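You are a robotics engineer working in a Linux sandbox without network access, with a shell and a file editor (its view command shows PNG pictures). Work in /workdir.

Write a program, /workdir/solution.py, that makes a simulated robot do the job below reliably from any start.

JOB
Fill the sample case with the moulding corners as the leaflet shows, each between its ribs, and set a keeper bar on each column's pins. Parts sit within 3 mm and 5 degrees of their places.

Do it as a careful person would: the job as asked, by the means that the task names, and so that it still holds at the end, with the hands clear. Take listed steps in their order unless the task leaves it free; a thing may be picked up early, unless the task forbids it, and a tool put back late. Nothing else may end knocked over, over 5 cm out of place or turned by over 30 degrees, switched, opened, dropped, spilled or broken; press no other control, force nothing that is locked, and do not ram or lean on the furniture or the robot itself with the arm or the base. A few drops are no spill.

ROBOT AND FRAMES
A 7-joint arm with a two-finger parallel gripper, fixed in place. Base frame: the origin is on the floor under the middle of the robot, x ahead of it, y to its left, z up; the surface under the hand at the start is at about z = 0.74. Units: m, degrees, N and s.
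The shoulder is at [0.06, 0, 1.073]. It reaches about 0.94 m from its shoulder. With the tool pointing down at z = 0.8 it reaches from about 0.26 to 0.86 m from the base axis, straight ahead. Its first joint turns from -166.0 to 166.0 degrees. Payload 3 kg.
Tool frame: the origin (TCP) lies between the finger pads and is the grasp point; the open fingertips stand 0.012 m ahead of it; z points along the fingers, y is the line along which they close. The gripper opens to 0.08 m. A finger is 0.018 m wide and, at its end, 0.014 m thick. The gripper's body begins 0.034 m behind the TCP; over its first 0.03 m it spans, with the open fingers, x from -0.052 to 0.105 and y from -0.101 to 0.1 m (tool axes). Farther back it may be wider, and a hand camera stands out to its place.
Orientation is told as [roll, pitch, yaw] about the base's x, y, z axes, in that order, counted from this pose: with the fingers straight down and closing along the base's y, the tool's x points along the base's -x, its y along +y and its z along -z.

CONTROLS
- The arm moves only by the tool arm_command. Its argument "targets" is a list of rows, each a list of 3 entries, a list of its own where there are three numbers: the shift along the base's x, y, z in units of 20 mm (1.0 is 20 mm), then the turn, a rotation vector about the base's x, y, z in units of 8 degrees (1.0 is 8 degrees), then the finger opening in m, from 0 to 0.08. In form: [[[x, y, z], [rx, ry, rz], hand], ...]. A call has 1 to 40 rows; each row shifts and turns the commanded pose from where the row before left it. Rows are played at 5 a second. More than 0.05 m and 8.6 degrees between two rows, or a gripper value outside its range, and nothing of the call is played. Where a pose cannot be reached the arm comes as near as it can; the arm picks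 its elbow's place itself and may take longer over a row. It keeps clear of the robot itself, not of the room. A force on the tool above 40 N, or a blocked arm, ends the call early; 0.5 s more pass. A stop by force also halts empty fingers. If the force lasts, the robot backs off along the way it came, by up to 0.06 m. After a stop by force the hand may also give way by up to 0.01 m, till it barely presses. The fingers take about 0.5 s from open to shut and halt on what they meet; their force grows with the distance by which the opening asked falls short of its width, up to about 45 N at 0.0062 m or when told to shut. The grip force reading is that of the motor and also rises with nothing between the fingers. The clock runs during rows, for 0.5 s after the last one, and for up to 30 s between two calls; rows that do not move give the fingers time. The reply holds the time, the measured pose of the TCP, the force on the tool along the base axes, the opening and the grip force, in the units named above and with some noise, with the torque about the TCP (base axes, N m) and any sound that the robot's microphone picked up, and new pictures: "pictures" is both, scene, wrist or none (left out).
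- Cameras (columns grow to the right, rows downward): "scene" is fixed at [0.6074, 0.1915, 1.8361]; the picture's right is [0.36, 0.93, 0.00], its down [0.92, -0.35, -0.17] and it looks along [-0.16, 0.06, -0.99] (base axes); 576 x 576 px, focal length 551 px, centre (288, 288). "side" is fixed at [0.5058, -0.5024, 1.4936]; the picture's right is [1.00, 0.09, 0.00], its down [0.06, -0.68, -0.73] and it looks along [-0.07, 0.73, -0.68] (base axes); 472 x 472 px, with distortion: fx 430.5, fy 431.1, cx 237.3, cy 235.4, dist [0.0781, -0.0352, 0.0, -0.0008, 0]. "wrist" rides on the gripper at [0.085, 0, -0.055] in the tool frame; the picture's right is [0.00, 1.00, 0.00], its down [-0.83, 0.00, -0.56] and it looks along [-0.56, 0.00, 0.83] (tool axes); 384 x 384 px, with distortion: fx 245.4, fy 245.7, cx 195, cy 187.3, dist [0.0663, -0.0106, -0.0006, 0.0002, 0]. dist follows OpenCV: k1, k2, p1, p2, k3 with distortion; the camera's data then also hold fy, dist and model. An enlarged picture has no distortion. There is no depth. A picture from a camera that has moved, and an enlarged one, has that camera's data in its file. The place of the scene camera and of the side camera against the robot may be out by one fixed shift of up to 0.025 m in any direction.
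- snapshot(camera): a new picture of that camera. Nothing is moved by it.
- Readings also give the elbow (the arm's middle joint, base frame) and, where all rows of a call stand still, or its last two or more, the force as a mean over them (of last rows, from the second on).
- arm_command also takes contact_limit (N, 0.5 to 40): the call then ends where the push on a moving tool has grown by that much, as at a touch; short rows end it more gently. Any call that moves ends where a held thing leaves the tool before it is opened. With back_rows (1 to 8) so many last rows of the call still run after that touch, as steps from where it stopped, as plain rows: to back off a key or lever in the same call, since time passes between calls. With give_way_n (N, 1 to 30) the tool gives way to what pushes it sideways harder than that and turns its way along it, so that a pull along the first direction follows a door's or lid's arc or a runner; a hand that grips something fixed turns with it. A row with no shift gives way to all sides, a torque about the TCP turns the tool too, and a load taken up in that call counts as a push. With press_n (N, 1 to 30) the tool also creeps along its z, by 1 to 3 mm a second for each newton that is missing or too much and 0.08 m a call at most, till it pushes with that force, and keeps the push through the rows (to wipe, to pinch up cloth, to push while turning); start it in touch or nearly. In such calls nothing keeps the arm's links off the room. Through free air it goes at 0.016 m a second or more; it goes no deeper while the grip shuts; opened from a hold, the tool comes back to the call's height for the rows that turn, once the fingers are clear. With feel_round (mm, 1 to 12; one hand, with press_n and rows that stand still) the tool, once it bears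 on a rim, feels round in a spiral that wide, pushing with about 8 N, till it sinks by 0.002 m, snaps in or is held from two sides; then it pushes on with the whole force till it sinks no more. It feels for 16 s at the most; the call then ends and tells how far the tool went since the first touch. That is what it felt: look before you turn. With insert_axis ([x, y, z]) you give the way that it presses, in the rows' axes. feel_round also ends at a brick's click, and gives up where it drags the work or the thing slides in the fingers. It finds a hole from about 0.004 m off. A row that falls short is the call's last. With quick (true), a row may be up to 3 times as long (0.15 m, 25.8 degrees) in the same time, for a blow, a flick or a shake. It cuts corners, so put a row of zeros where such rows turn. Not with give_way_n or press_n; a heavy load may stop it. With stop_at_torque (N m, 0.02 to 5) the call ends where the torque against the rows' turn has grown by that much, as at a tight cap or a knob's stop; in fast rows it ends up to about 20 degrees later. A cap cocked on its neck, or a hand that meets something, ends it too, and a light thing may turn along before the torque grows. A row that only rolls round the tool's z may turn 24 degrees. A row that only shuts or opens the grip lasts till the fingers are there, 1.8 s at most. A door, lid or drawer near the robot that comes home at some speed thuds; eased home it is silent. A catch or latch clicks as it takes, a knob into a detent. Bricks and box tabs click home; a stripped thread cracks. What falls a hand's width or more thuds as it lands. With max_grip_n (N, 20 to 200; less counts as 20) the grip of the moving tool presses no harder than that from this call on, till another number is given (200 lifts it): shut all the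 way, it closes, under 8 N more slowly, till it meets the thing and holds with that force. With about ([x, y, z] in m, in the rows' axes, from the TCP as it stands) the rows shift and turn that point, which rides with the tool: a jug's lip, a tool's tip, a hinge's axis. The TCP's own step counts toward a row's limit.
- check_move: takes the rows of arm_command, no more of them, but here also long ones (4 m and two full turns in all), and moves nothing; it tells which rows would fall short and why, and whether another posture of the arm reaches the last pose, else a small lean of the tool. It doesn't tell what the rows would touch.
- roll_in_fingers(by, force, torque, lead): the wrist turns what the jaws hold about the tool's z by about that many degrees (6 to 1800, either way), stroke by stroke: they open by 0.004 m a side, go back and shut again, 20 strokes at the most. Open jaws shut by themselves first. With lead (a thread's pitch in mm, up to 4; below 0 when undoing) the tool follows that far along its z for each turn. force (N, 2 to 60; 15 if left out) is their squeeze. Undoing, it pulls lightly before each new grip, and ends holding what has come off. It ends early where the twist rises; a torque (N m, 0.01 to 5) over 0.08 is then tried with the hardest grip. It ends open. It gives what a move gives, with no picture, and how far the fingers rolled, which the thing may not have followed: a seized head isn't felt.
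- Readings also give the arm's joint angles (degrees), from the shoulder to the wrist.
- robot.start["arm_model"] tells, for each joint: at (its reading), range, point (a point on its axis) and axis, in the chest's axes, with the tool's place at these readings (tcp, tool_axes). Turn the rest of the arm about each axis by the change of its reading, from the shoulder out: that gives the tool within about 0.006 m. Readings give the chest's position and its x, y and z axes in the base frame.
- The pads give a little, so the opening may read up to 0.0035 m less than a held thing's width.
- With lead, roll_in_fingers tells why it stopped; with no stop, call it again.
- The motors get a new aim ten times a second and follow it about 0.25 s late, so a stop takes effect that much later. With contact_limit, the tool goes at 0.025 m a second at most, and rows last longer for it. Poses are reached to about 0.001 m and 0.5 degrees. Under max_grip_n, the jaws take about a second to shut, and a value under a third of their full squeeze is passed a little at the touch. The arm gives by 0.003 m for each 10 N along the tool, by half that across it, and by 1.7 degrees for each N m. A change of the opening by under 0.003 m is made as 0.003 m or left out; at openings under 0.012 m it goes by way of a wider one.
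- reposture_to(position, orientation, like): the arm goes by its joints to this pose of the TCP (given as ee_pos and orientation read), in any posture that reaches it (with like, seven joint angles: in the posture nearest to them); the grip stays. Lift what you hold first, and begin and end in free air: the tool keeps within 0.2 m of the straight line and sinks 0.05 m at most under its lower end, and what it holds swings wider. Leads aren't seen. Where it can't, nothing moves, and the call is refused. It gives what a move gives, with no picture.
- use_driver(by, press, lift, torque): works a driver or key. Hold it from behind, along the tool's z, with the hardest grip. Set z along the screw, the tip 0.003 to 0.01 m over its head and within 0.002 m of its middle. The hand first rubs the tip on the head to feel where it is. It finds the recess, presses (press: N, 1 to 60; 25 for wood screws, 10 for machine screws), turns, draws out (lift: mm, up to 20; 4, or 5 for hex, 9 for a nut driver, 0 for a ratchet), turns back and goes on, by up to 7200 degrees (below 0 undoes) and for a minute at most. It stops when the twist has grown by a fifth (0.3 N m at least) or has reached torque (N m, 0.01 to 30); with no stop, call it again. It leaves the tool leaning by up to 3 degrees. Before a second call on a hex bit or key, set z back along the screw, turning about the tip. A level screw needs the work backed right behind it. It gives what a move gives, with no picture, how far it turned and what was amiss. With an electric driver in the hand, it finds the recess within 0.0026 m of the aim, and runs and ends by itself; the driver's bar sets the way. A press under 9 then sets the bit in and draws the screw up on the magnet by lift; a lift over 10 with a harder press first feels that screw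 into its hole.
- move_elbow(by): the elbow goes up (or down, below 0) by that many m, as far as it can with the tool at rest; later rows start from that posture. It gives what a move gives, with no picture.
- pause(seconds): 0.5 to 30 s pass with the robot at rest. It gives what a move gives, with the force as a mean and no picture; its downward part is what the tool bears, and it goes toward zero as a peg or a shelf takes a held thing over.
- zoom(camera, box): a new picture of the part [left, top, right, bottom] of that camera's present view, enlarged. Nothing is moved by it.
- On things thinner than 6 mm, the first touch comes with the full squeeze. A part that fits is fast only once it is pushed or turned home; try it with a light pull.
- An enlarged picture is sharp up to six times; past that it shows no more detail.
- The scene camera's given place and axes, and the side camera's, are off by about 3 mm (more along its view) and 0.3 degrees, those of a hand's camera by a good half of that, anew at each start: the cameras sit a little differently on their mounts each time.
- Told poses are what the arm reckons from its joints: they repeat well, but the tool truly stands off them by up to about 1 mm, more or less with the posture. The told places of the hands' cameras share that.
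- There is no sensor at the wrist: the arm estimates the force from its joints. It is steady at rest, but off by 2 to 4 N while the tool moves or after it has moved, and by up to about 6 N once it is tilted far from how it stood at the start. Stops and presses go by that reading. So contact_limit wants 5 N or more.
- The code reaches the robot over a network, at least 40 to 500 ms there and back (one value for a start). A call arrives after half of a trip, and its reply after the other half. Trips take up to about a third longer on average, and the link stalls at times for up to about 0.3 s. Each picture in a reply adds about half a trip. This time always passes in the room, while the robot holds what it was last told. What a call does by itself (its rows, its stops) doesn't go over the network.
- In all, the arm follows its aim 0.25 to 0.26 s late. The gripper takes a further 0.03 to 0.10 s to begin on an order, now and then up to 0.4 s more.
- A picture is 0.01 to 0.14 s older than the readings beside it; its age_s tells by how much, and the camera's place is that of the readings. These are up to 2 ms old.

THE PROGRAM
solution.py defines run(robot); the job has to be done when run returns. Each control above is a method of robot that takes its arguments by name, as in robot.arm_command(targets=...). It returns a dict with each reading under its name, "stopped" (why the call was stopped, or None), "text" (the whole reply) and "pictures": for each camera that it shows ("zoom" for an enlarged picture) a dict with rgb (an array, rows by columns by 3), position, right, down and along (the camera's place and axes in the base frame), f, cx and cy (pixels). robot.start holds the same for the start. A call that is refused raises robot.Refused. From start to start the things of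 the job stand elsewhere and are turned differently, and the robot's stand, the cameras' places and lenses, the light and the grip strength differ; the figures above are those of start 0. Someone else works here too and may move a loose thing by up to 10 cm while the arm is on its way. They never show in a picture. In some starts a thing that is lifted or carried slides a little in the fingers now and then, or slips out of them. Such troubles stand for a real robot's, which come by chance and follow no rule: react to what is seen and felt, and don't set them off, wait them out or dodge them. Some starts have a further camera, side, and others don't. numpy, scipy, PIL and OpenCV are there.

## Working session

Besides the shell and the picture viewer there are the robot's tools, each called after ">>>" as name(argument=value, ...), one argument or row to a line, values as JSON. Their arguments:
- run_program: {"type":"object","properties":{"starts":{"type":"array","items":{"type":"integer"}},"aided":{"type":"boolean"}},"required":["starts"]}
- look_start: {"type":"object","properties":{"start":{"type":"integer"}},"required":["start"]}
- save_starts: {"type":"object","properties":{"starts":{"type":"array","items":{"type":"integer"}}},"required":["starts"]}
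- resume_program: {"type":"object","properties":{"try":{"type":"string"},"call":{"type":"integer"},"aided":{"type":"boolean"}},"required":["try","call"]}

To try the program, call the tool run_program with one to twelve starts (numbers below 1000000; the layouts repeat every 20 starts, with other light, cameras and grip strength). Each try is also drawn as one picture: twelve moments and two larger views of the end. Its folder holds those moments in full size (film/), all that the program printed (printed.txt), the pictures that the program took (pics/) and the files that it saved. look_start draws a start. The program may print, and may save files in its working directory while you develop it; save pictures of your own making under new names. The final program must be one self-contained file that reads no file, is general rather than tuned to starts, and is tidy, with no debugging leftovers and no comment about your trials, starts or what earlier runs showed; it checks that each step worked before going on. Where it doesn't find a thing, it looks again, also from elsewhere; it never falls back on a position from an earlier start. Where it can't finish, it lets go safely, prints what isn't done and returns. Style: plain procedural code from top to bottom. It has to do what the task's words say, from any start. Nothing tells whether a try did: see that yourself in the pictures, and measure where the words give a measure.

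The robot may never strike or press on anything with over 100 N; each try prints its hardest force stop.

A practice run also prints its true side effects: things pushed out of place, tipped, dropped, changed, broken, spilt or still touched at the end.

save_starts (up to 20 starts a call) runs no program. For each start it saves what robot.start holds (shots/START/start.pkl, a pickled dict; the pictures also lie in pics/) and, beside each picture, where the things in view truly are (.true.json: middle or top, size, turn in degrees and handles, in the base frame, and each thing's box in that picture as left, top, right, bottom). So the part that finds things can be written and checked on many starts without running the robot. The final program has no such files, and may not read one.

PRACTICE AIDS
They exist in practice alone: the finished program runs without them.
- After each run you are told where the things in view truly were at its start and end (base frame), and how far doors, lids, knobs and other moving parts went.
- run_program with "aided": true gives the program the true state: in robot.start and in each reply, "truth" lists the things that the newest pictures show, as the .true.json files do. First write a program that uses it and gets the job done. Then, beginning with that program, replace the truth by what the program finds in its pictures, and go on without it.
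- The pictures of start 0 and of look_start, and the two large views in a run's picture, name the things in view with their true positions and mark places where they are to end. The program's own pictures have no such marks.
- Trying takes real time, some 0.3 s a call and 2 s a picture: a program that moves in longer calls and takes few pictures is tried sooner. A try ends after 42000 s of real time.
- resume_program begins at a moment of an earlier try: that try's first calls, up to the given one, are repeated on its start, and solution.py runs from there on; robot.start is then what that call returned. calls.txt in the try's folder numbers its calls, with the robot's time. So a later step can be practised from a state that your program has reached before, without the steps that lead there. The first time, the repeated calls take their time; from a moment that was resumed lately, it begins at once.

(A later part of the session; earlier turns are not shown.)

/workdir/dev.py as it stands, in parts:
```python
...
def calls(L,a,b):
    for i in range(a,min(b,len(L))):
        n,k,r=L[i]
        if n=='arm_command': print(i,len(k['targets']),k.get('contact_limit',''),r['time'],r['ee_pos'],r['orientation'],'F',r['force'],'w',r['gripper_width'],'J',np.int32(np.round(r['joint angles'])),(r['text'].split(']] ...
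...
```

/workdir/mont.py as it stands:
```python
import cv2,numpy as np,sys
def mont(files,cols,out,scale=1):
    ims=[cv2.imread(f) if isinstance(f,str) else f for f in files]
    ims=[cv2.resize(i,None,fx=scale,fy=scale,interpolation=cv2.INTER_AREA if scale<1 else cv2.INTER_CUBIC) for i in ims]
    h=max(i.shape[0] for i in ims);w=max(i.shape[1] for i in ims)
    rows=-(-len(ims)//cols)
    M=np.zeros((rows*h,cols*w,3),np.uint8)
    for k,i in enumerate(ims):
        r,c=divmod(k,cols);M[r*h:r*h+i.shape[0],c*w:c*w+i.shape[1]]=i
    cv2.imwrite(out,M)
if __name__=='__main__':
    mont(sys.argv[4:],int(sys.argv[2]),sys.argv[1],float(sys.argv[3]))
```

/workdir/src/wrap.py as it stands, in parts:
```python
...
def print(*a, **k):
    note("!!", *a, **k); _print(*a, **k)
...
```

View /workdir/runs/023_start202/film.png

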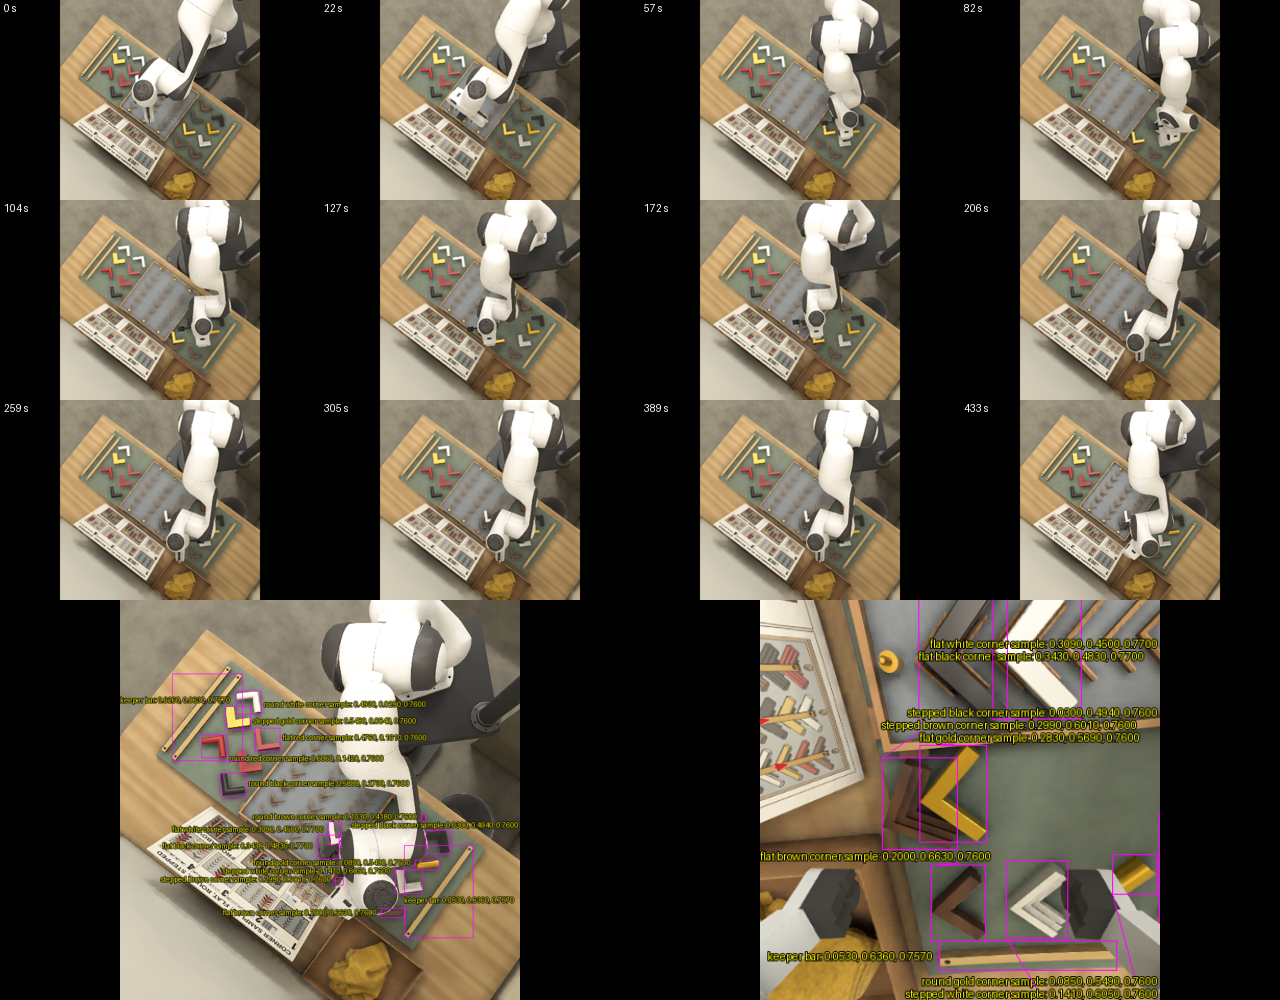

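```bash
cd /workdir && ls runs/023_start202 runs/023_start202/pics | head -120; cat runs/023_start202/printed.txt; cut -c1-200 runs/023_start202/calls.txt | sed -n 60,191p; cat dev.py; cat src/wrap.py
```

```text
runs/023_start202:
calls.txt
film
film.png
pics
printed.txt
solution.py

runs/023_start202/pics:
000_scene.json
000_scene.png
000_side.json
000_side.png
000_wrist.json
000_wrist.png
002_wrist.json
002_wrist.png
005_wrist.json
005_wrist.png
007_wrist.json
007_wrist.png
010_wrist.json
010_wrist.png
012_wrist.json
012_wrist.png
015_wrist.json
015_wrist.png
016_zoom.json
016_zoom.png
018_wrist.json
018_wrist.png
020_wrist.json
020_wrist.png
023_wrist.json
023_wrist.png
025_wrist.json
025_wrist.png
028_wrist.json
028_wrist.png
030_wrist.json
030_wrist.png
033_wrist.json
033_wrist.png
040_wrist.json
040_wrist.png
043_wrist.json
043_wrist.png
052_wrist.json
052_wrist.png
054_wrist.json
054_wrist.png
057_wrist.json
057_wrist.png
060_wrist.json
060_wrist.png
066_wrist.json
066_wrist.png
069_wrist.json
069_wrist.png
071_wrist.json
071_wrist.png
079_wrist.json
079_wrist.png
081_wrist.json
081_wrist.png
087_wrist.json
087_wrist.png
090_wrist.json
090_wrist.png
093_wrist.json
093_wrist.png
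100_wrist.json
100_wrist.png
102_wrist.json
102_wrist.png
104_wrist.json
104_wrist.png
107_wrist.json
107_wrist.png
109_wrist.json
109_wrist.png
111_wrist.json
111_wrist.png
114_wrist.json
114_wrist.png
116_wrist.json
116_wrist.png
118_wrist.json
118_wrist.png
121_wrist.json
121_wrist.png
123_wrist.json
123_wrist.png
125_wrist.json
125_wrist.png
128_wrist.json
128_wrist.png
130_wrist.json
130_wrist.png
132_wrist.json
132_wrist.png
134_wrist.json
134_wrist.png
136_wrist.json
136_wrist.png
138_wrist.json
138_wrist.png
141_wrist.json
141_wrist.png
143_wrist.json
143_wrist.png
145_wrist.json
145_wrist.png
148_wrist.json
148_wrist.png
150_wrist.json
150_wrist.png
152_wrist.json
152_wrist.png
155_wrist.json
flat black corner: it has slid too far in the fingers
flat gold corner: the hand finds no room to take it
Stopped: the flat gold corner could not be seated. Not in place: flat gold corner, flat red corner, flat brown corner, round red corner, round brown corner, round black corner, round gold corner, round white corner, stepped white corner, stepped gold corner, stepped brown corner, stepped black corner, stepped red corner, keeper bar for the flat column, keeper bar for the round column, keeper bar for the stepped column.
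60 132.0 s arm_command
61 133.8 s arm_command
62 133.8 s snapshot
63 140.3 s arm_command
64 140.3 s snapshot
65 143.7 s arm_command
66 145.9 s arm_command
67 146.8 s arm_command
68 148.9 s arm_command
69 148.9 s snapshot
70 157.6 s arm_command
71 157.7 s snapshot
72 172.0 s arm_command
73 172.1 s snapshot
74 174.6 s arm_command
75 175.5 s arm_command
76 178.3 s arm_command
77 179.7 s arm_command
78 181.4 s arm_command
79 181.5 s snapshot
80 183.7 s arm_command
81 183.8 s snapshot
82 187.4 s arm_command
83 187.5 s snapshot
84 191.6 s arm_command
85 191.7 s snapshot
86 194.5 s arm_command
87 194.6 s snapshot
88 197.4 s arm_command
89 197.5 s snapshot
90 206.0 s arm_command
91 206.1 s snapshot
92 209.1 s arm_command
93 209.2 s snapshot
94 212.1 s arm_command
95 212.1 s snapshot
96 221.2 s arm_command
97 221.2 s snapshot
98 224.3 s arm_command
99 224.3 s snapshot
100 227.2 s arm_command
101 227.3 s snapshot
102 234.6 s arm_command
103 234.6 s snapshot
104 236.2 s arm_command
105 236.3 s snapshot
106 237.8 s arm_command
107 237.8 s snapshot
108 241.8 s arm_command
109 241.9 s snapshot
110 243.4 s arm_command
111 243.4 s snapshot
112 244.9 s arm_command
113 244.9 s snapshot
114 259.4 s arm_command
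115 259.5 s snapshot
116 262.6 s arm_command
117 262.6 s snapshot
118 265.7 s arm_command
119 265.8 s snapshot
120 275.1 s arm_command
121 275.1 s snapshot
122 278.0 s arm_command
123 278.1 s snapshot
124 280.9 s arm_command
125 281.0 s snapshot
126 290.0 s arm_command
127 290.1 s snapshot
128 293.2 s arm_command
129 293.2 s snapshot
130 296.3 s arm_command
131 296.4 s snapshot
132 305.2 s arm_command
133 305.3 s snapshot
134 308.4 s arm_command
135 308.4 s snapshot
136 311.3 s arm_command
137 311.4 s snapshot
138 318.9 s arm_command
139 319.0 s snapshot
140 320.5 s arm_command
141 320.6 s snapshot
142 322.0 s arm_command
143 322.1 s snapshot
144 325.9 s arm_command
145 326.0 s snapshot
146 327.4 s arm_command
147 327.5 s snapshot
148 329.0 s arm_command
149 329.0 s snapshot
150 343.9 s arm_command
151 344.0 s snapshot
152 347.1 s arm_command
153 347.1 s snapshot
154 350.2 s arm_command
155 350.2 s snapshot
156 359.3 s arm_command
157 359.3 s snapshot
158 362.2 s arm_command
159 362.3 s snapshot
160 365.1 s arm_command
161 365.2 s snapshot
162 374.5 s arm_command
163 374.6 s snapshot
164 377.5 s arm_command
165 377.5 s snapshot
166 380.4 s arm_command
167 380.4 s snapshot
168 389.1 s arm_command
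169 389.1 s snapshot
170 392.2 s arm_command
171 392.3 s snapshot
172 395.1 s arm_command
173 395.2 s snapshot
174 402.6 s arm_command
175 402.7 s snapshot
176 404.2 s arm_command
177 404.2 s snapshot
178 405.7 s arm_command
179 405.8 s snapshot
180 409.9 s arm_command
181 409.9 s snapshot
182 411.4 s arm_command
183 411.5 s snapshot
184 412.9 s arm_command
185 413.0 s snapshot
186 426.9 s arm_command
187 427.0 s snapshot
188 429.8 s arm_command
189 429.9 s snapshot
190 432.8 s arm_command
191 432.8 s snapshot
import gzip,pickle,sys,time,glob
exec(open('/workdir/src/1_head.py').read())
for f in sorted(glob.glob('/workdir/src/[2-9]_*.py')): exec(open(f).read())
from mont import mont
np.set_printoptions(precision=4,suppress=True,linewidth=160)
def load(d): return pickle.load(gzip.open(f'/workdir/runs/{d}/log.pkl.gz'))
def snaps(log): return [r for n,k,r in log if n=='snapshot']
def bgr(a): return np.ascontiguousarray(np.uint8(np.clip(a,0,255))[...,::-1])
class Fake:
    def __init__(s,start): s.start=start
def mk(job,r,width=0.08):
    v=view_of(r['pictures']['wrist'],job.mount); v.tool=v.camera@inv(job.lens@job.mount); v.fingers=apply(v.tool,finger_faces(width)); return v
def true_things(truth):
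    out=[]
    for t in truth:
        n=t['name'].split()
        if n[0] in PROFILES:
            d=(LEG+WIDTH[n[0]])/4
            out.append(SimpleNamespace(kind=n[0],colour=n[1],at=pose((*t['centre'][:2],t['foot_top_z'][0]),t['yaw']+225)@pose((-d,-d,0))))
        elif 'bar' in n:
            out.append(SimpleNamespace(kind='bar',colour='wood',at=pose((*t['centre'][:2],t['foot_top_z'][0]),t['yaw'])))
    return out
def draw(img,view,kind,at,col=(0,255,0),k=1,blockers=()):
    p,_=visible_edges(view,SHAPES[kind],at,blockers,creases=kind!='case')
    for x,y in (project(view,apply(at,p))+.5)*k-.5: img[int(round(y)),int(round(x))]=col
def crop(view,kind,at,ats=(),k=5,half=55,blockers=()):
    img=cv2.resize(bgr(view.rgb),None,fx=k,fy=k,interpolation=cv2.INTER_CUBIC)
    for kk,a,col in ats:
        p,_=visible_edges(view,SHAPES[kk],a,blockers,creases=kk!='case')
        for x,y in (project(view,apply(a,p))+.5)*k-.5: cv2.circle(img,(int(round(x)),int(round(y))),1,col,-1)
    c=(project(view,apply(at,SHAPES[kind].middle))*k)
    return cv2.getRectSubPix(img,(2*half*k,2*half*k),tuple(map(float,c.round()+.5)))
def calls(L,a,b):
    for i in range(a,min(b,len(L))):
        n,k,r=L[i]
        if n=='arm_command': print(i,len(k['targets']),k.get('contact_limit',''),r['time'],r['ee_pos'],r['orientation'],'F',r['force'],'w',r['gripper_width'],'J',np.int32(np.round(r['joint angles'])),(r['text'].split(']]')[-1].strip()[:260]))
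def sheet(ims,n=3,size=400,out='/workdir/v/a.png'):
    ims=[cv2.resize(i,(size,size),interpolation=cv2.INTER_AREA) for i in ims]; ims+=[0*ims[0]]*(-len(ims)%n)
    cv2.imwrite(out,np.vstack([np.hstack(ims[k:k+n]) for k in range(0,len(ims),n)]))
def pic(L,i):
    p=L[i][2]['pictures']; return bgr(p[list(p)[0]]['rgb'])
def after(L,i,n=3): return [j for j in range(i,len(L)) if L[j][0]=='snapshot'][:n]


def note(*a, **k):
    print(*a, **k)
_run = run
np.set_printoptions(suppress=True)
_dev, _print = open("dev.txt", "w"), print
def note(*a, **k):
    _print(*a, **k, file=_dev, flush=True)
def print(*a, **k):
    note("!!", *a, **k); _print(*a, **k)
class _Tap:
    def __init__(s, robot):
        s._r = robot; s.start = robot.start; s.Refused = robot.Refused; s.log = [("start", {}, dict(robot.start))]
    def __getattr__(s, name):
        def call(**kw):
            try: r = getattr(s._r, name)(**kw)
            except s._r.Refused as e:
                s.log.append((name, kw, str(e))); note("!! REFUSED", name, e); raise
            s.log.append((name, kw, dict(r)))
            if r.get("stopped") and not ("as much as was asked" in r["stopped"] and kw.get("contact_limit") == 7): note("!! #", len(s.log) - 1, r["stopped"])
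            for line in r["text"].splitlines():
                if "sound" in line or "heard" in line: note("!! #", len(s.log) - 1, line)
            return r
        return call
def run(robot):
    import pickle, gzip
    tap = _Tap(robot)
    try: _run(tap)
    finally:
        with gzip.open("log.pkl.gz", "wb", compresslevel=1) as f: pickle.dump(tap.log, f)
```

```bash
cd /workdir && cat > pics.py <<'EOF'
import sys,glob,cv2,numpy as np
d=sys.argv[1]; a,b=int(sys.argv[2]),int(sys.argv[3]); n=int(sys.argv[4]) if len(sys.argv)>4 else 4; size=1280//n
fs=[f for f in sorted(glob.glob(f'runs/{d}/pics/*_wrist.png')) if a<=int(f.split('/')[-1][:3])<=b]
ims=[]
for f in fs:
    im=cv2.resize(cv2.imread(f),(size,size),interpolation=cv2.INTER_AREA); cv2.putText(im,f.split('/')[-1][:3],(4,18),0,0.6,(0,255,255),2); ims.append(im)
ims+=[0*ims[0]]*(-len(ims)%n)
cv2.imwrite('v/a.png',np.vstack([np.hstack(ims[k:k+n]) for k in range(0,len(ims),n)]))
EOF
python pics.py 023_start202 20 93 4; python -c "import mujoco" ; python -c "import shapely"; python -c "import pymunk"
```

```text
Traceback (most recent call last):
  File "<string>", line 1, in <module>
    import shapely
ModuleNotFoundError: No module named 'shapely'
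Traceback (most recent call last):
  File "<string>", line 1, in <module>
    import pymunk
ModuleNotFoundError: No module named 'pymunk'
```

View /workdir/v/a.png

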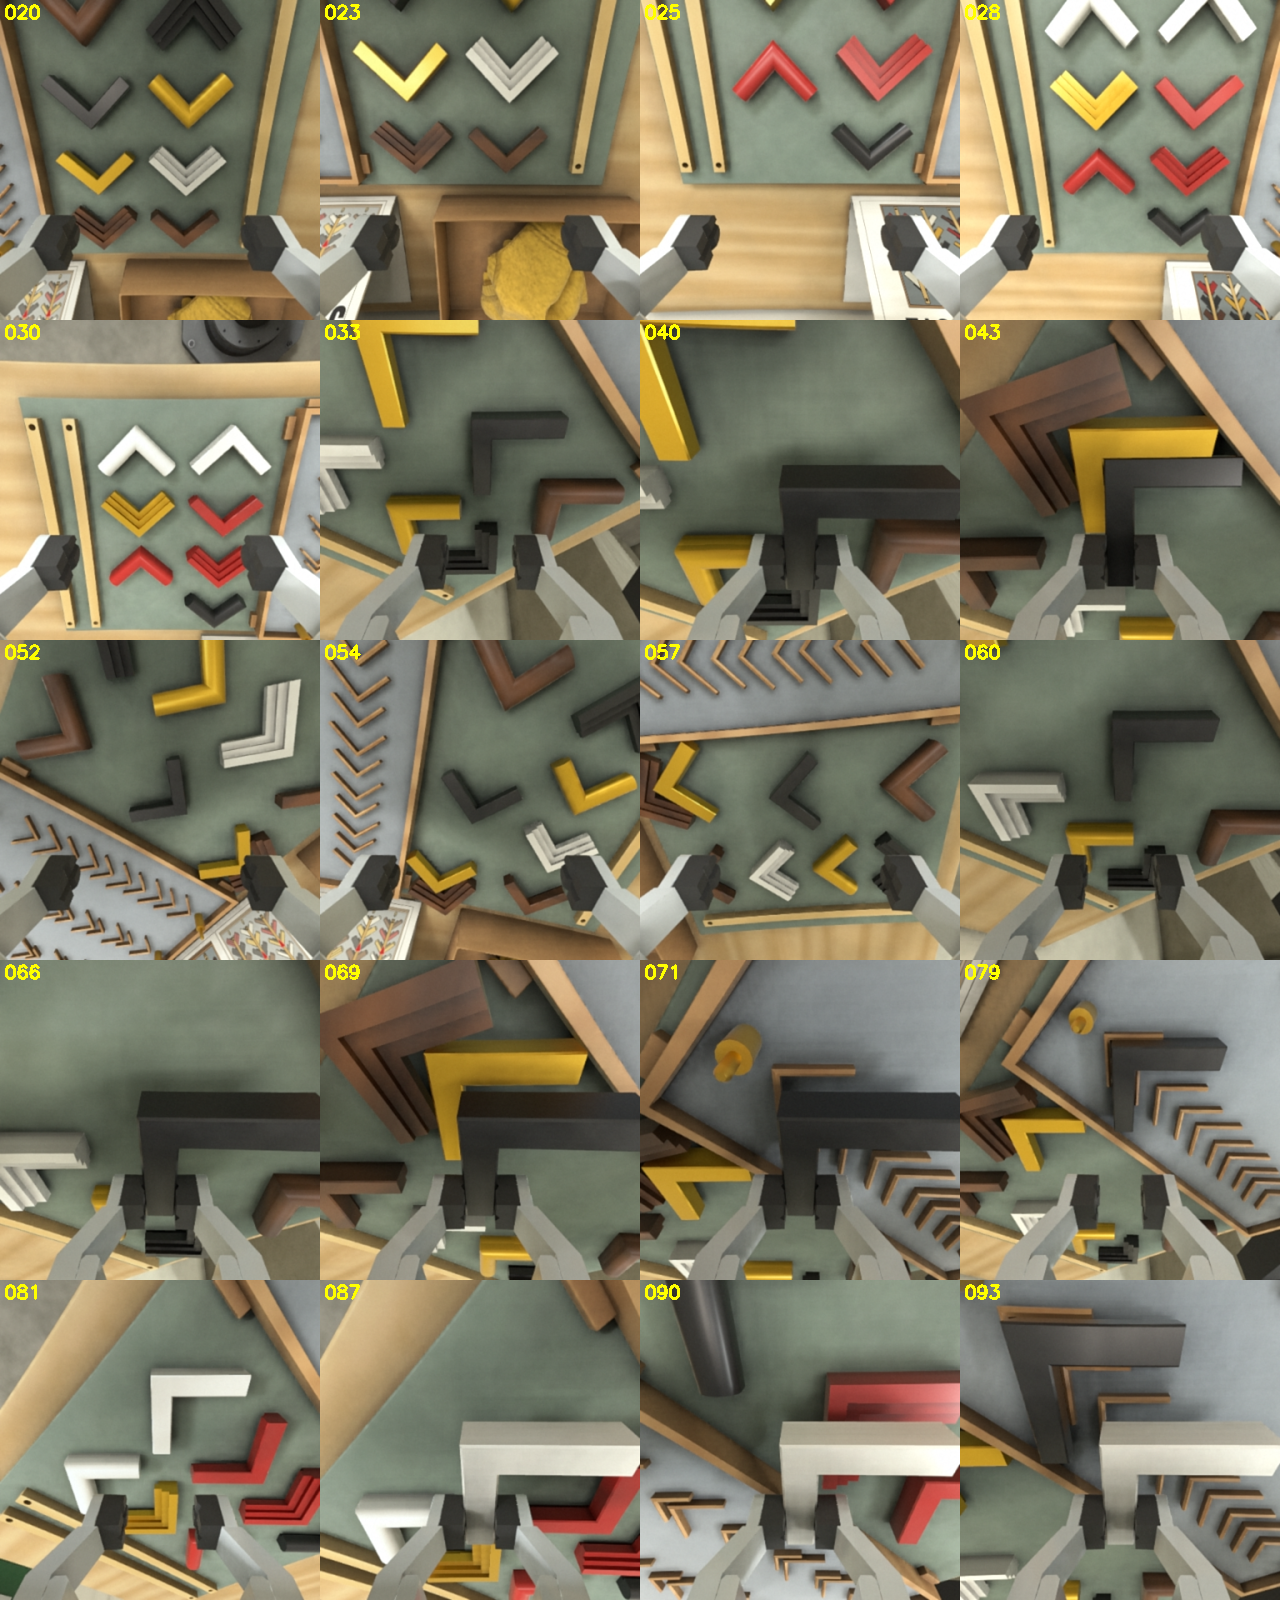

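```bash
cd /workdir && grep -v -E "s (arm_command|snapshot|reposture_to|zoom)$" runs/023_start207/calls.txt | head; cp runs/023_start202/pics/016_zoom.png v/z.png; python - <<'EOF'
import cv2
a=cv2.imread('/workdir/runs/023_start202/pics/015_wrist.png'); a=cv2.resize(a,None,fx=3,fy=3,interpolation=cv2.INTER_CUBIC)[::-1,::-1]
cv2.imwrite('/workdir/v/a.png',a)
EOF
wc -l src/*; cat src/stress.py; cat summ.py
```

```text
  228 src/1_head.py
  280 src/2_vision.py
  115 src/3_motion.py
  138 src/4_finding.py
   79 src/5_grasp.py
  283 src/6_job.py
   12 src/collect.py
   36 src/stress.py
   31 src/wrap.py
 1202 total

_place, _install, _rng, _dropped = place, install, np.random.default_rng(), set()
def place(job, thing, goal):
    if thing.name in _dropped: return _place(job, thing, goal)
    _dropped.add(thing.name)
    real = job.robot
    left = [_rng.uniform(0.02, 0.04 + norm((goal - thing.at)[:3, 3]))]
    wall = _rng.uniform(.145, .16)
    class Drop:
        def __getattr__(s, n): return getattr(real, n)
        def arm_command(s, targets, **kw):
            T = job.aim.copy()
            for k, r in enumerate(targets):
                left[0] -= 0.02 * norm(r[0])
                T[:3, 3] += 0.02 * np.array(r[0]); T[:3, :3] = Rotation.from_rotvec(8 * np.array(r[1]), degrees=True).as_matrix() @ T[:3, :3]
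                if left[0] < 0 and r[2] == 0: break
            else: return real.arm_command(targets=targets, **kw)
            left[0] = 99
            real.arm_command(targets=targets[:k] + [[r[0], r[1], job.width + 0.005] for r in targets[k:k + 2]], **kw)
            r = dict(real.arm_command(targets=[[[0, 0, .6], [0, 0, 0], job.width + .005]] + [[[0, 0, 0], [0, 0, 0], job.width + .005]] * 2 + [[[0, 0, 0], [0, 0, 0], 0.0]])); r["stopped"] = "drop"
            note("!! DROP", thing.name, report(job, pose(r["ee_pos"])), "call", len(real.log)); return r
    job.robot = Drop()
    try: return _place(job, thing, goal)
    finally: job.robot = real
def install(job, thing):
    if thing.name == "stepped brown corner" and not hasattr(thing, "skipped"):
        thing.skipped = 1; return
    if getattr(thing, "given_up", 0): return
    try: _install(job, thing)
    except Unfinished as e:
        print("GAVE UP", e, len(job.robot.log)); thing.given_up = 1
_inspect = inspect
def inspect(job, things): return _inspect(job, [t for t in things if not getattr(t, "given_up", 0)])
_p2 = print
def print(*a, **k):
    (note("!!", *a, **k) if "slipped" in str(a[0]) else _p2(*a, **k))
import sys,re,glob,numpy as np
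for d in sorted(glob.glob(f'/workdir/runs/{sys.argv[1]}*')):
    t=open(d+'/dev.txt').read(); f=lambda p:np.array([float(x) for x in re.findall(p,t)] or [np.nan])
    downs=np.array([[float(x) for x in m.split()] for m in re.findall(r' down \[([^\]]*)\]',t)] or [[0,0,0]])
    print(d.split('/')[-1],'leaf',re.findall(r'leaflet (.*)',t),'pick m',f(r' m (-?[0-9.]+) d ').min(),'held',f(r'held m (-?[0-9.]+)').min(),'case',f(r'case m (-?[0-9.]+)').min(),'check',f(r'check .* m (-?[0-9.]+)').min(),'off',f(r' off (-?[0-9.]+)').max(),'steer',f(r'steer (-?[0-9.]+)').max(),'descents',len(downs),'blocked',(downs[:,2]>2.5).sum(),'None' if 'None' in t else '')
    for l in t.splitlines():
        if (l.startswith('!!') and 'Done' not in l) or 'found' in l or '!!' in l[2:]: print('    ',l[:l.find('!!')+100])
```

View /workdir/v/a.png

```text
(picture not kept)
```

```bash
cd /workdir; grep -n -B3 -A3 "slid too far" runs/0*/dev.txt | cut -c1-200 | head -90; ls runs; cat src/5_grasp.py | grep -n DEV; grep -n DEV src/6_job.py src/4_finding.py src/3_motion.py
```

```text
runs/013_start12/dev.txt-53-!! unwound [35.9, -10.7, 1.5, 148.7, 0.6, 41.9, -8.0]
runs/013_start12/dev.txt-54-round white corner [-146.9 -328.1   -9.6] yaw -45.0 tilt 0.4 m 0.85 d 0.4 grip [42.  9. 18.] 0.0 0.0 0.036
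runs/013_start12/dev.txt-55-   w 16.6 held m 0.64 [ 8.5 -0.3 11.8] [  0.6 -44.4  -0.7]
runs/013_start12/dev.txt:56:!! round white corner: it has slid too far in the fingers
runs/013_start12/dev.txt-57-   found [ 27.4 224.3  -8.7] yaw 134.6 tilt 0.8 0.81
runs/013_start12/dev.txt-58-round white corner [ 27.4 224.6  -9.2] yaw 134.6 tilt 0.9 m 0.76 d 0.7 grip [42.  9. 18.] 0.0 0.0 0.036
runs/013_start12/dev.txt-59-   w 16.8 held m 0.59 [ 0.1 -0.4 -0.1] [-0.  -0.1  0.1]
--
runs/014_start16/dev.txt-92-   found [  33.1 -295.4   -2.1] yaw -100.4 tilt 9.8 0.62
runs/014_start16/dev.txt-93-round red corner [  32.7 -296.    -2. ] yaw -100.6 tilt 10.2 m 0.55 d 0.9 grip [42.  9. 18.] 0.0 0.0 0.036
runs/014_start16/dev.txt-94-   w 17.0 held m 0.56 [-4.9 -1.3  6.3] [-0.9 -6.3  0.7]
runs/014_start16/dev.txt:95:!! round red corner: it has slid too far in the fingers
runs/014_start16/dev.txt-96-   found [-27.7 218.9  -4.9] yaw 136.0 tilt 0.9 0.76
runs/014_start16/dev.txt-97-!! round red corner: it is no longer where it was
runs/014_start16/dev.txt-98-   found [-27.6 219.2  -5.6] yaw 136.3 tilt 0.8 0.76
--
runs/014_start16/dev.txt-144-round white corner [-149.5 -324.    -9.2] yaw -29.0 tilt 0.9 m 0.84 d 0.6 grip [42.  9. 18.] 0.0 0.0 0.036
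runs/014_start16/dev.txt-145-   w 16.6 held m 0.62 [ 0.7 -0.   2.7] [-0.1 -7.7 -0. ]
runs/014_start16/dev.txt-146-   w 16.6 held m 0.71 [ 1.9 -0.   3.1] [  0.6 -12.7   0.2]
runs/014_start16/dev.txt:147:!! round white corner: it has slid too far in the fingers
runs/014_start16/dev.txt-148-   found [-89.4 224.   -8.5] yaw 134.9 tilt 1.3 0.8
runs/014_start16/dev.txt-149-round white corner [-89.6 224.   -9.7] yaw 135.1 tilt 0.1 m 0.72 d 1.1 grip [42.  9. 18.] 0.0 0.0 0.036
runs/014_start16/dev.txt-150-   w 16.6 held m 0.64 [ 0.8 -0.2  0.6] [ 0.  -0.   0.1]
--
runs/014_start17/dev.txt-96-   found [-22.   96.3  16. ] yaw 135.4 tilt 1.3 0.63
runs/014_start17/dev.txt-97-round gold corner [-21.8  95.7  15.5] yaw 135.5 tilt 0.3 m 0.76 d 1.4 grip [42.  9. 18.] 0.0 0.0 0.036
runs/014_start17/dev.txt-98-   w 16.7 held m 0.76 [ 4.9 -0.4  9.6] [ -0.1 -34.8  -0.3]
runs/014_start17/dev.txt:99:!! round gold corner: it has slid too far in the fingers
runs/014_start17/dev.txt-100-   found [-90.4 223.2 -11.1] yaw 135.0 tilt 0.3 0.7
runs/014_start17/dev.txt-101-round gold corner [-90.5 223.3 -10.9] yaw 135.1 tilt 0.5 m 0.77 d 0.5 grip [42.  9. 18.] 0.0 0.0 0.036
runs/014_start17/dev.txt-102-   w 17.0 held m 0.74 [ 0.4 -0.1 -0.5] [-0.2  0.3 -0.3]
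--
runs/014_start17/dev.txt-118-round white corner [ -76.7 -187.8   -9.7] yaw 147.0 tilt 18.0 m 0.79 d 0.4 grip [47.  9. 18.] 0.0 0.0 0.036
runs/014_start17/dev.txt-119-!! # 509 stopped in row 13: the force on the tool changed by as much as was asked; the commanded pose now lies on the row's line, as far along as the tool got
runs/014_start17/dev.txt-120-   w 16.8 held m 0.65 [-0.5  0.   5. ] [0.6 5.4 0.5]
runs/014_start17/dev.txt:121:!! round white corner: it has slid too far in the fingers
runs/014_start17/dev.txt-122-   found [-90.5 224.6  -9.5] yaw 135.7 tilt 1.0 0.8
runs/014_start17/dev.txt-123-round white corner [-90.5 224.6 -10.1] yaw 136.0 tilt 0.1 m 0.72 d 0.6 grip [42.  9. 18.] 0.0 0.0 0.036
runs/014_start17/dev.txt-124-   w 16.8 held m 0.67 [ 0.2 -0.   0.4] [ 0.1 -0.   0.1]
--
runs/017_start33/dev.txt-3-survey [0.64, 0.82, 0.8, 0.86, 0.78, 0.77, 0.65, 0.71, 0.72, 0.84, 0.63, 0.52, 0.62, 0.59, 0.59, 0.81, 0.81, 0.67]
runs/017_start33/dev.txt-4-flat black corner [-10.  223.5 -10.3] yaw 135.5 tilt 0.2 share 0.60 m 0.73 d 0.8 grip [42.  7. 18.] 0.0 0.0 0.032
runs/017_start33/dev.txt-5-   w 13.0 h 4 held m 0.54 [1.9 0.1 4.8] [ -0.1 -10.9  -0.1]
runs/017_start33/dev.txt:6:!! flat black corner: it has slid too far in the fingers
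runs/017_start33/dev.txt-7-   found [ 10.5 224.2 -10.2] yaw 136.2 tilt 2.7 0.68 0.58
runs/017_start33/dev.txt-8-flat black corner [ 10.  223.9 -10.3] yaw 135.4 tilt 0.1 share 0.58 m 0.74 d 2.3 grip [42.  7. 18.] 0.0 0.0 0.032
runs/017_start33/dev.txt-9-   w 13.0 h 16 held m 0.77 [ 0.4  0.3 -0.3] [-0.1 -1.3  0.2]
--
runs/018_start34/dev.txt-106-   w 17.3 h 23 held m 0.69 [-0.  -0.4  0.2] [ 0.1  0.1 -0.4]
runs/018_start34/dev.txt-107-!! # 335 stopped in row 9: the force on the tool changed by as much as was asked; the commanded pose now lies on the row's line, as far along as the tool got
runs/018_start34/dev.txt-108-   w 16.9 h 11 held m 0.73 [2.3 0.1 4.5] [  2.9 -14.9  -0.6]
runs/018_start34/dev.txt:109:!! round gold corner: it has slid too far in the fingers
runs/018_start34/dev.txt-110-   found [-90.1 223.3 -10.3] yaw 134.0 tilt 0.1 0.71 0.88
runs/018_start34/dev.txt-111-round gold corner [-90.4 223.5 -10.4] yaw 134.2 tilt 0.5 share 0.87 m 0.80 d 0.5 grip [42.  9. 18.] 0.0 0.0 0.036
runs/018_start34/dev.txt-112-   w 17.3 h 16 held m 0.76 [-0.3 -0.3 -0.2] [-0.   0.1 -0.1]
--
runs/022_start48/dev.txt-4-flat black corner [-10.  222.8 -10.2] yaw 135.1 tilt 0.2 share 0.61 m 0.73 d 0.9 grip [42.  7. 18.] 0.0 0.0 0.032
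runs/022_start48/dev.txt-5-   w 13.3 h 14 held m 0.60 [-0.3  0.1  1.2] [-0.5 -1.  -0.2]
runs/022_start48/dev.txt-6-   w 13.3 h -7 held m 0.50 [ 3.2 -0.   2.1] [  0.3 -44.6   0.1]
runs/022_start48/dev.txt:7:!! flat black corner: it has slid too far in the fingers
runs/022_start48/dev.txt-8-   found [-28.6 220.  -12.1] yaw 136.5 tilt 3.8 0.73 0.64
runs/022_start48/dev.txt-9-flat black corner [-28.9 219.3 -10.7] yaw 135.8 tilt 0.3 share 0.52 m 0.70 d 2.6 grip [42.  7. 18.] 0.0 0.0 0.025
runs/022_start48/dev.txt-10-   w 13.3 h 16 held m 0.73 [0.3 0.  0.1] [ 0.1 -0.4 -0.2]
--
runs/022_start48/dev.txt-94-stepped black corner [-145.9  327.9  -10.2] yaw -45.2 tilt 0.2 share 0.87 m 0.58 d 0.8 grip [42. 11. 18.] 0.0 0.0 0.04
runs/022_start48/dev.txt-95-   w 21.1 h 17 held m 0.55 [-0.6  0.1  0.1] [ 0.1 -0.  -0.2]
runs/022_start48/dev.txt-96-   w 21.1 h -2 held m 0.63 [2.2 0.  6.6] [  0.5 -17.3   0.1]
runs/022_start48/dev.txt:97:!! stepped black corner: it has slid too far in the fingers
runs/022_start48/dev.txt-98-   found [-89.6 222.5 -10.9] yaw 134.7 tilt 0.8 0.65 0.82
runs/022_start48/dev.txt-99-stepped black corner [-89.7 222.8 -10.5] yaw 134.9 tilt 0.1 share 0.80 m 0.68 d 0.5 grip [42. 11. 18.] 0.0 0.0 0.04
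runs/022_start48/dev.txt-100-   w 21.1 h 16 held m 0.61 [0.1 0.2 0.1] [-0.1  0.1  0.5]
002_start18
003_start18
004_start18
005_start18
006_start18
007_start1
007_start12
007_start13
007_start14
007_start4
007_start8
008_start4
009_start1
009_start13
009_start14
009_start8
010_start13
011_start0
011_start13
011_start2
011_start3
011_start5
011_start6
011_start7
011_start9
012_start13
013_start0
013_start10
013_start11
013_start12
013_start15
013_start7
014_start16
014_start17
015_start24
015_start36
015_start37
016_start21
016_start38
017_start22
017_start33
017_start39
018_start28
018_start34
021_start100
021_start119
022_start40
022_start41
022_start46
022_start48
022_start51
022_start52
022_start53
022_start54
023_start200
023_start201
023_start202
023_start203
023_start204
023_start205
023_start207
023_start208
023_start209
023_start210
src/6_job.py:3:def report(job, at):  #DEV
src/6_job.py:4:    local = inv(job.case) @ at  #DEV
src/6_job.py:5:    return f"{(local[:3, 3] * 1000).round(1)} yaw {heading(local):.1f} tilt {tilt(local):.1f}"  #DEV
src/6_job.py:6:def twist(d):  #DEV
src/6_job.py:7:    return f"{(d[:3, 3] * 1000).round(1)} {Rotation.from_matrix(d[:3, :3]).as_rotvec(degrees=True).round(1)}"  #DEV
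src/6_job.py:29:        note(thing.name, report(job, thing.at), f"share {thing.share:.2f} m {thing.match:.2f} d {1000 * mismatch(thing.kind, expected, thing.at):.1f} grip", (grip[:3, 3] * 1000).round(), heading(grip @ TOOL_DOWN).round(), tilt(grip @ TOOL_DOWN).round(), round(opening, 3))  #DEV
src/6_job.py:62:    note(f"   w {job.width * 1000:.1f} h {1000 * (at[2, 3] - job.case[2, 3]):.0f} held m {match:.2f}", twist(inv(job.tool) @ at @ job.planned))  #DEV
src/6_job.py:123:        note(f"   case m {match:.2f}", twist(inv(goal) @ target), end="")  #DEV
src/6_job.py:125:        note(f" steer {1000 * mismatch(thing.kind, thing.at, target, 2):.1f}", end="")  #DEV
src/6_job.py:127:        note(" down", twist(inv(target) @ thing.at))  #DEV
src/6_job.py:163:        note(f"   check {thing.name} m {match:.2f} off {1000 * mismatch(thing.kind, thing.at, job.case @ thing.seat):.1f}", twist(inv(job.case @ thing.seat) @ thing.at))  #DEV
src/6_job.py:192:            note("!! making room by", other.name)  #DEV
src/6_job.py:272:        note("survey", [round(float(t.match), 2) if not t.lost else None for t in job.things])  #DEV
src/4_finding.py:46:    note("calibrated", np.round(matches, 2), job.mount[:3, 3].round(4), job.case[:3, 3].round(4), heading(job.case).round(2))  #DEV
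src/4_finding.py:61:                note("leaflet", round(float(certainty), 2), again == colours)  #DEV
src/4_finding.py:100:            thing.match, thing.share = match, colour_plan(views, apply(at, [spine(thing.kind)]), thing.colour, job.things).mean()  #DEV
src/4_finding.py:101:            if 0.07 < thing.share < 0.22: note("!! share", thing.name, report(job, at), round(match, 2), round(float(thing.share), 2))  #DEV
src/4_finding.py:136:    note("   found", report(job, thing.at), round(thing.match, 2), round(float(thing.share), 2))  #DEV
src/3_motion.py:83:        note("!! unwound", job.joints)  #DEV
```

```bash
cd /workdir && python - <<'EOF'
import re,glob
for d in sorted(glob.glob('runs/023_*')):
    L=[l.split() for l in open(d+'/calls.txt')]
    print(d,len(L), [l for l in L if len(l)>4][:3])
EOF
head -5 runs/023_start207/calls.txt; ls runs/023_start207/film
```

```text
runs/023_start200 405 []
runs/023_start201 373 []
runs/023_start202 191 []
runs/023_start203 382 []
runs/023_start204 417 []
runs/023_start205 429 []
runs/023_start207 376 []
runs/023_start208 385 []
runs/023_start209 371 []
runs/023_start210 408 []
1 3.8 s arm_command
2 4.1 s snapshot
3 7.6 s arm_command
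4 7.8 s snapshot
5 10.6 s arm_command
00_0s.png
01_31s.png
02_78s.png
03_139s.png
04_177s.png
05_228s.png
06_283s.png
07_354s.png
08_441s.png
09_619s.png
10_777s.png
11_959s.png
```

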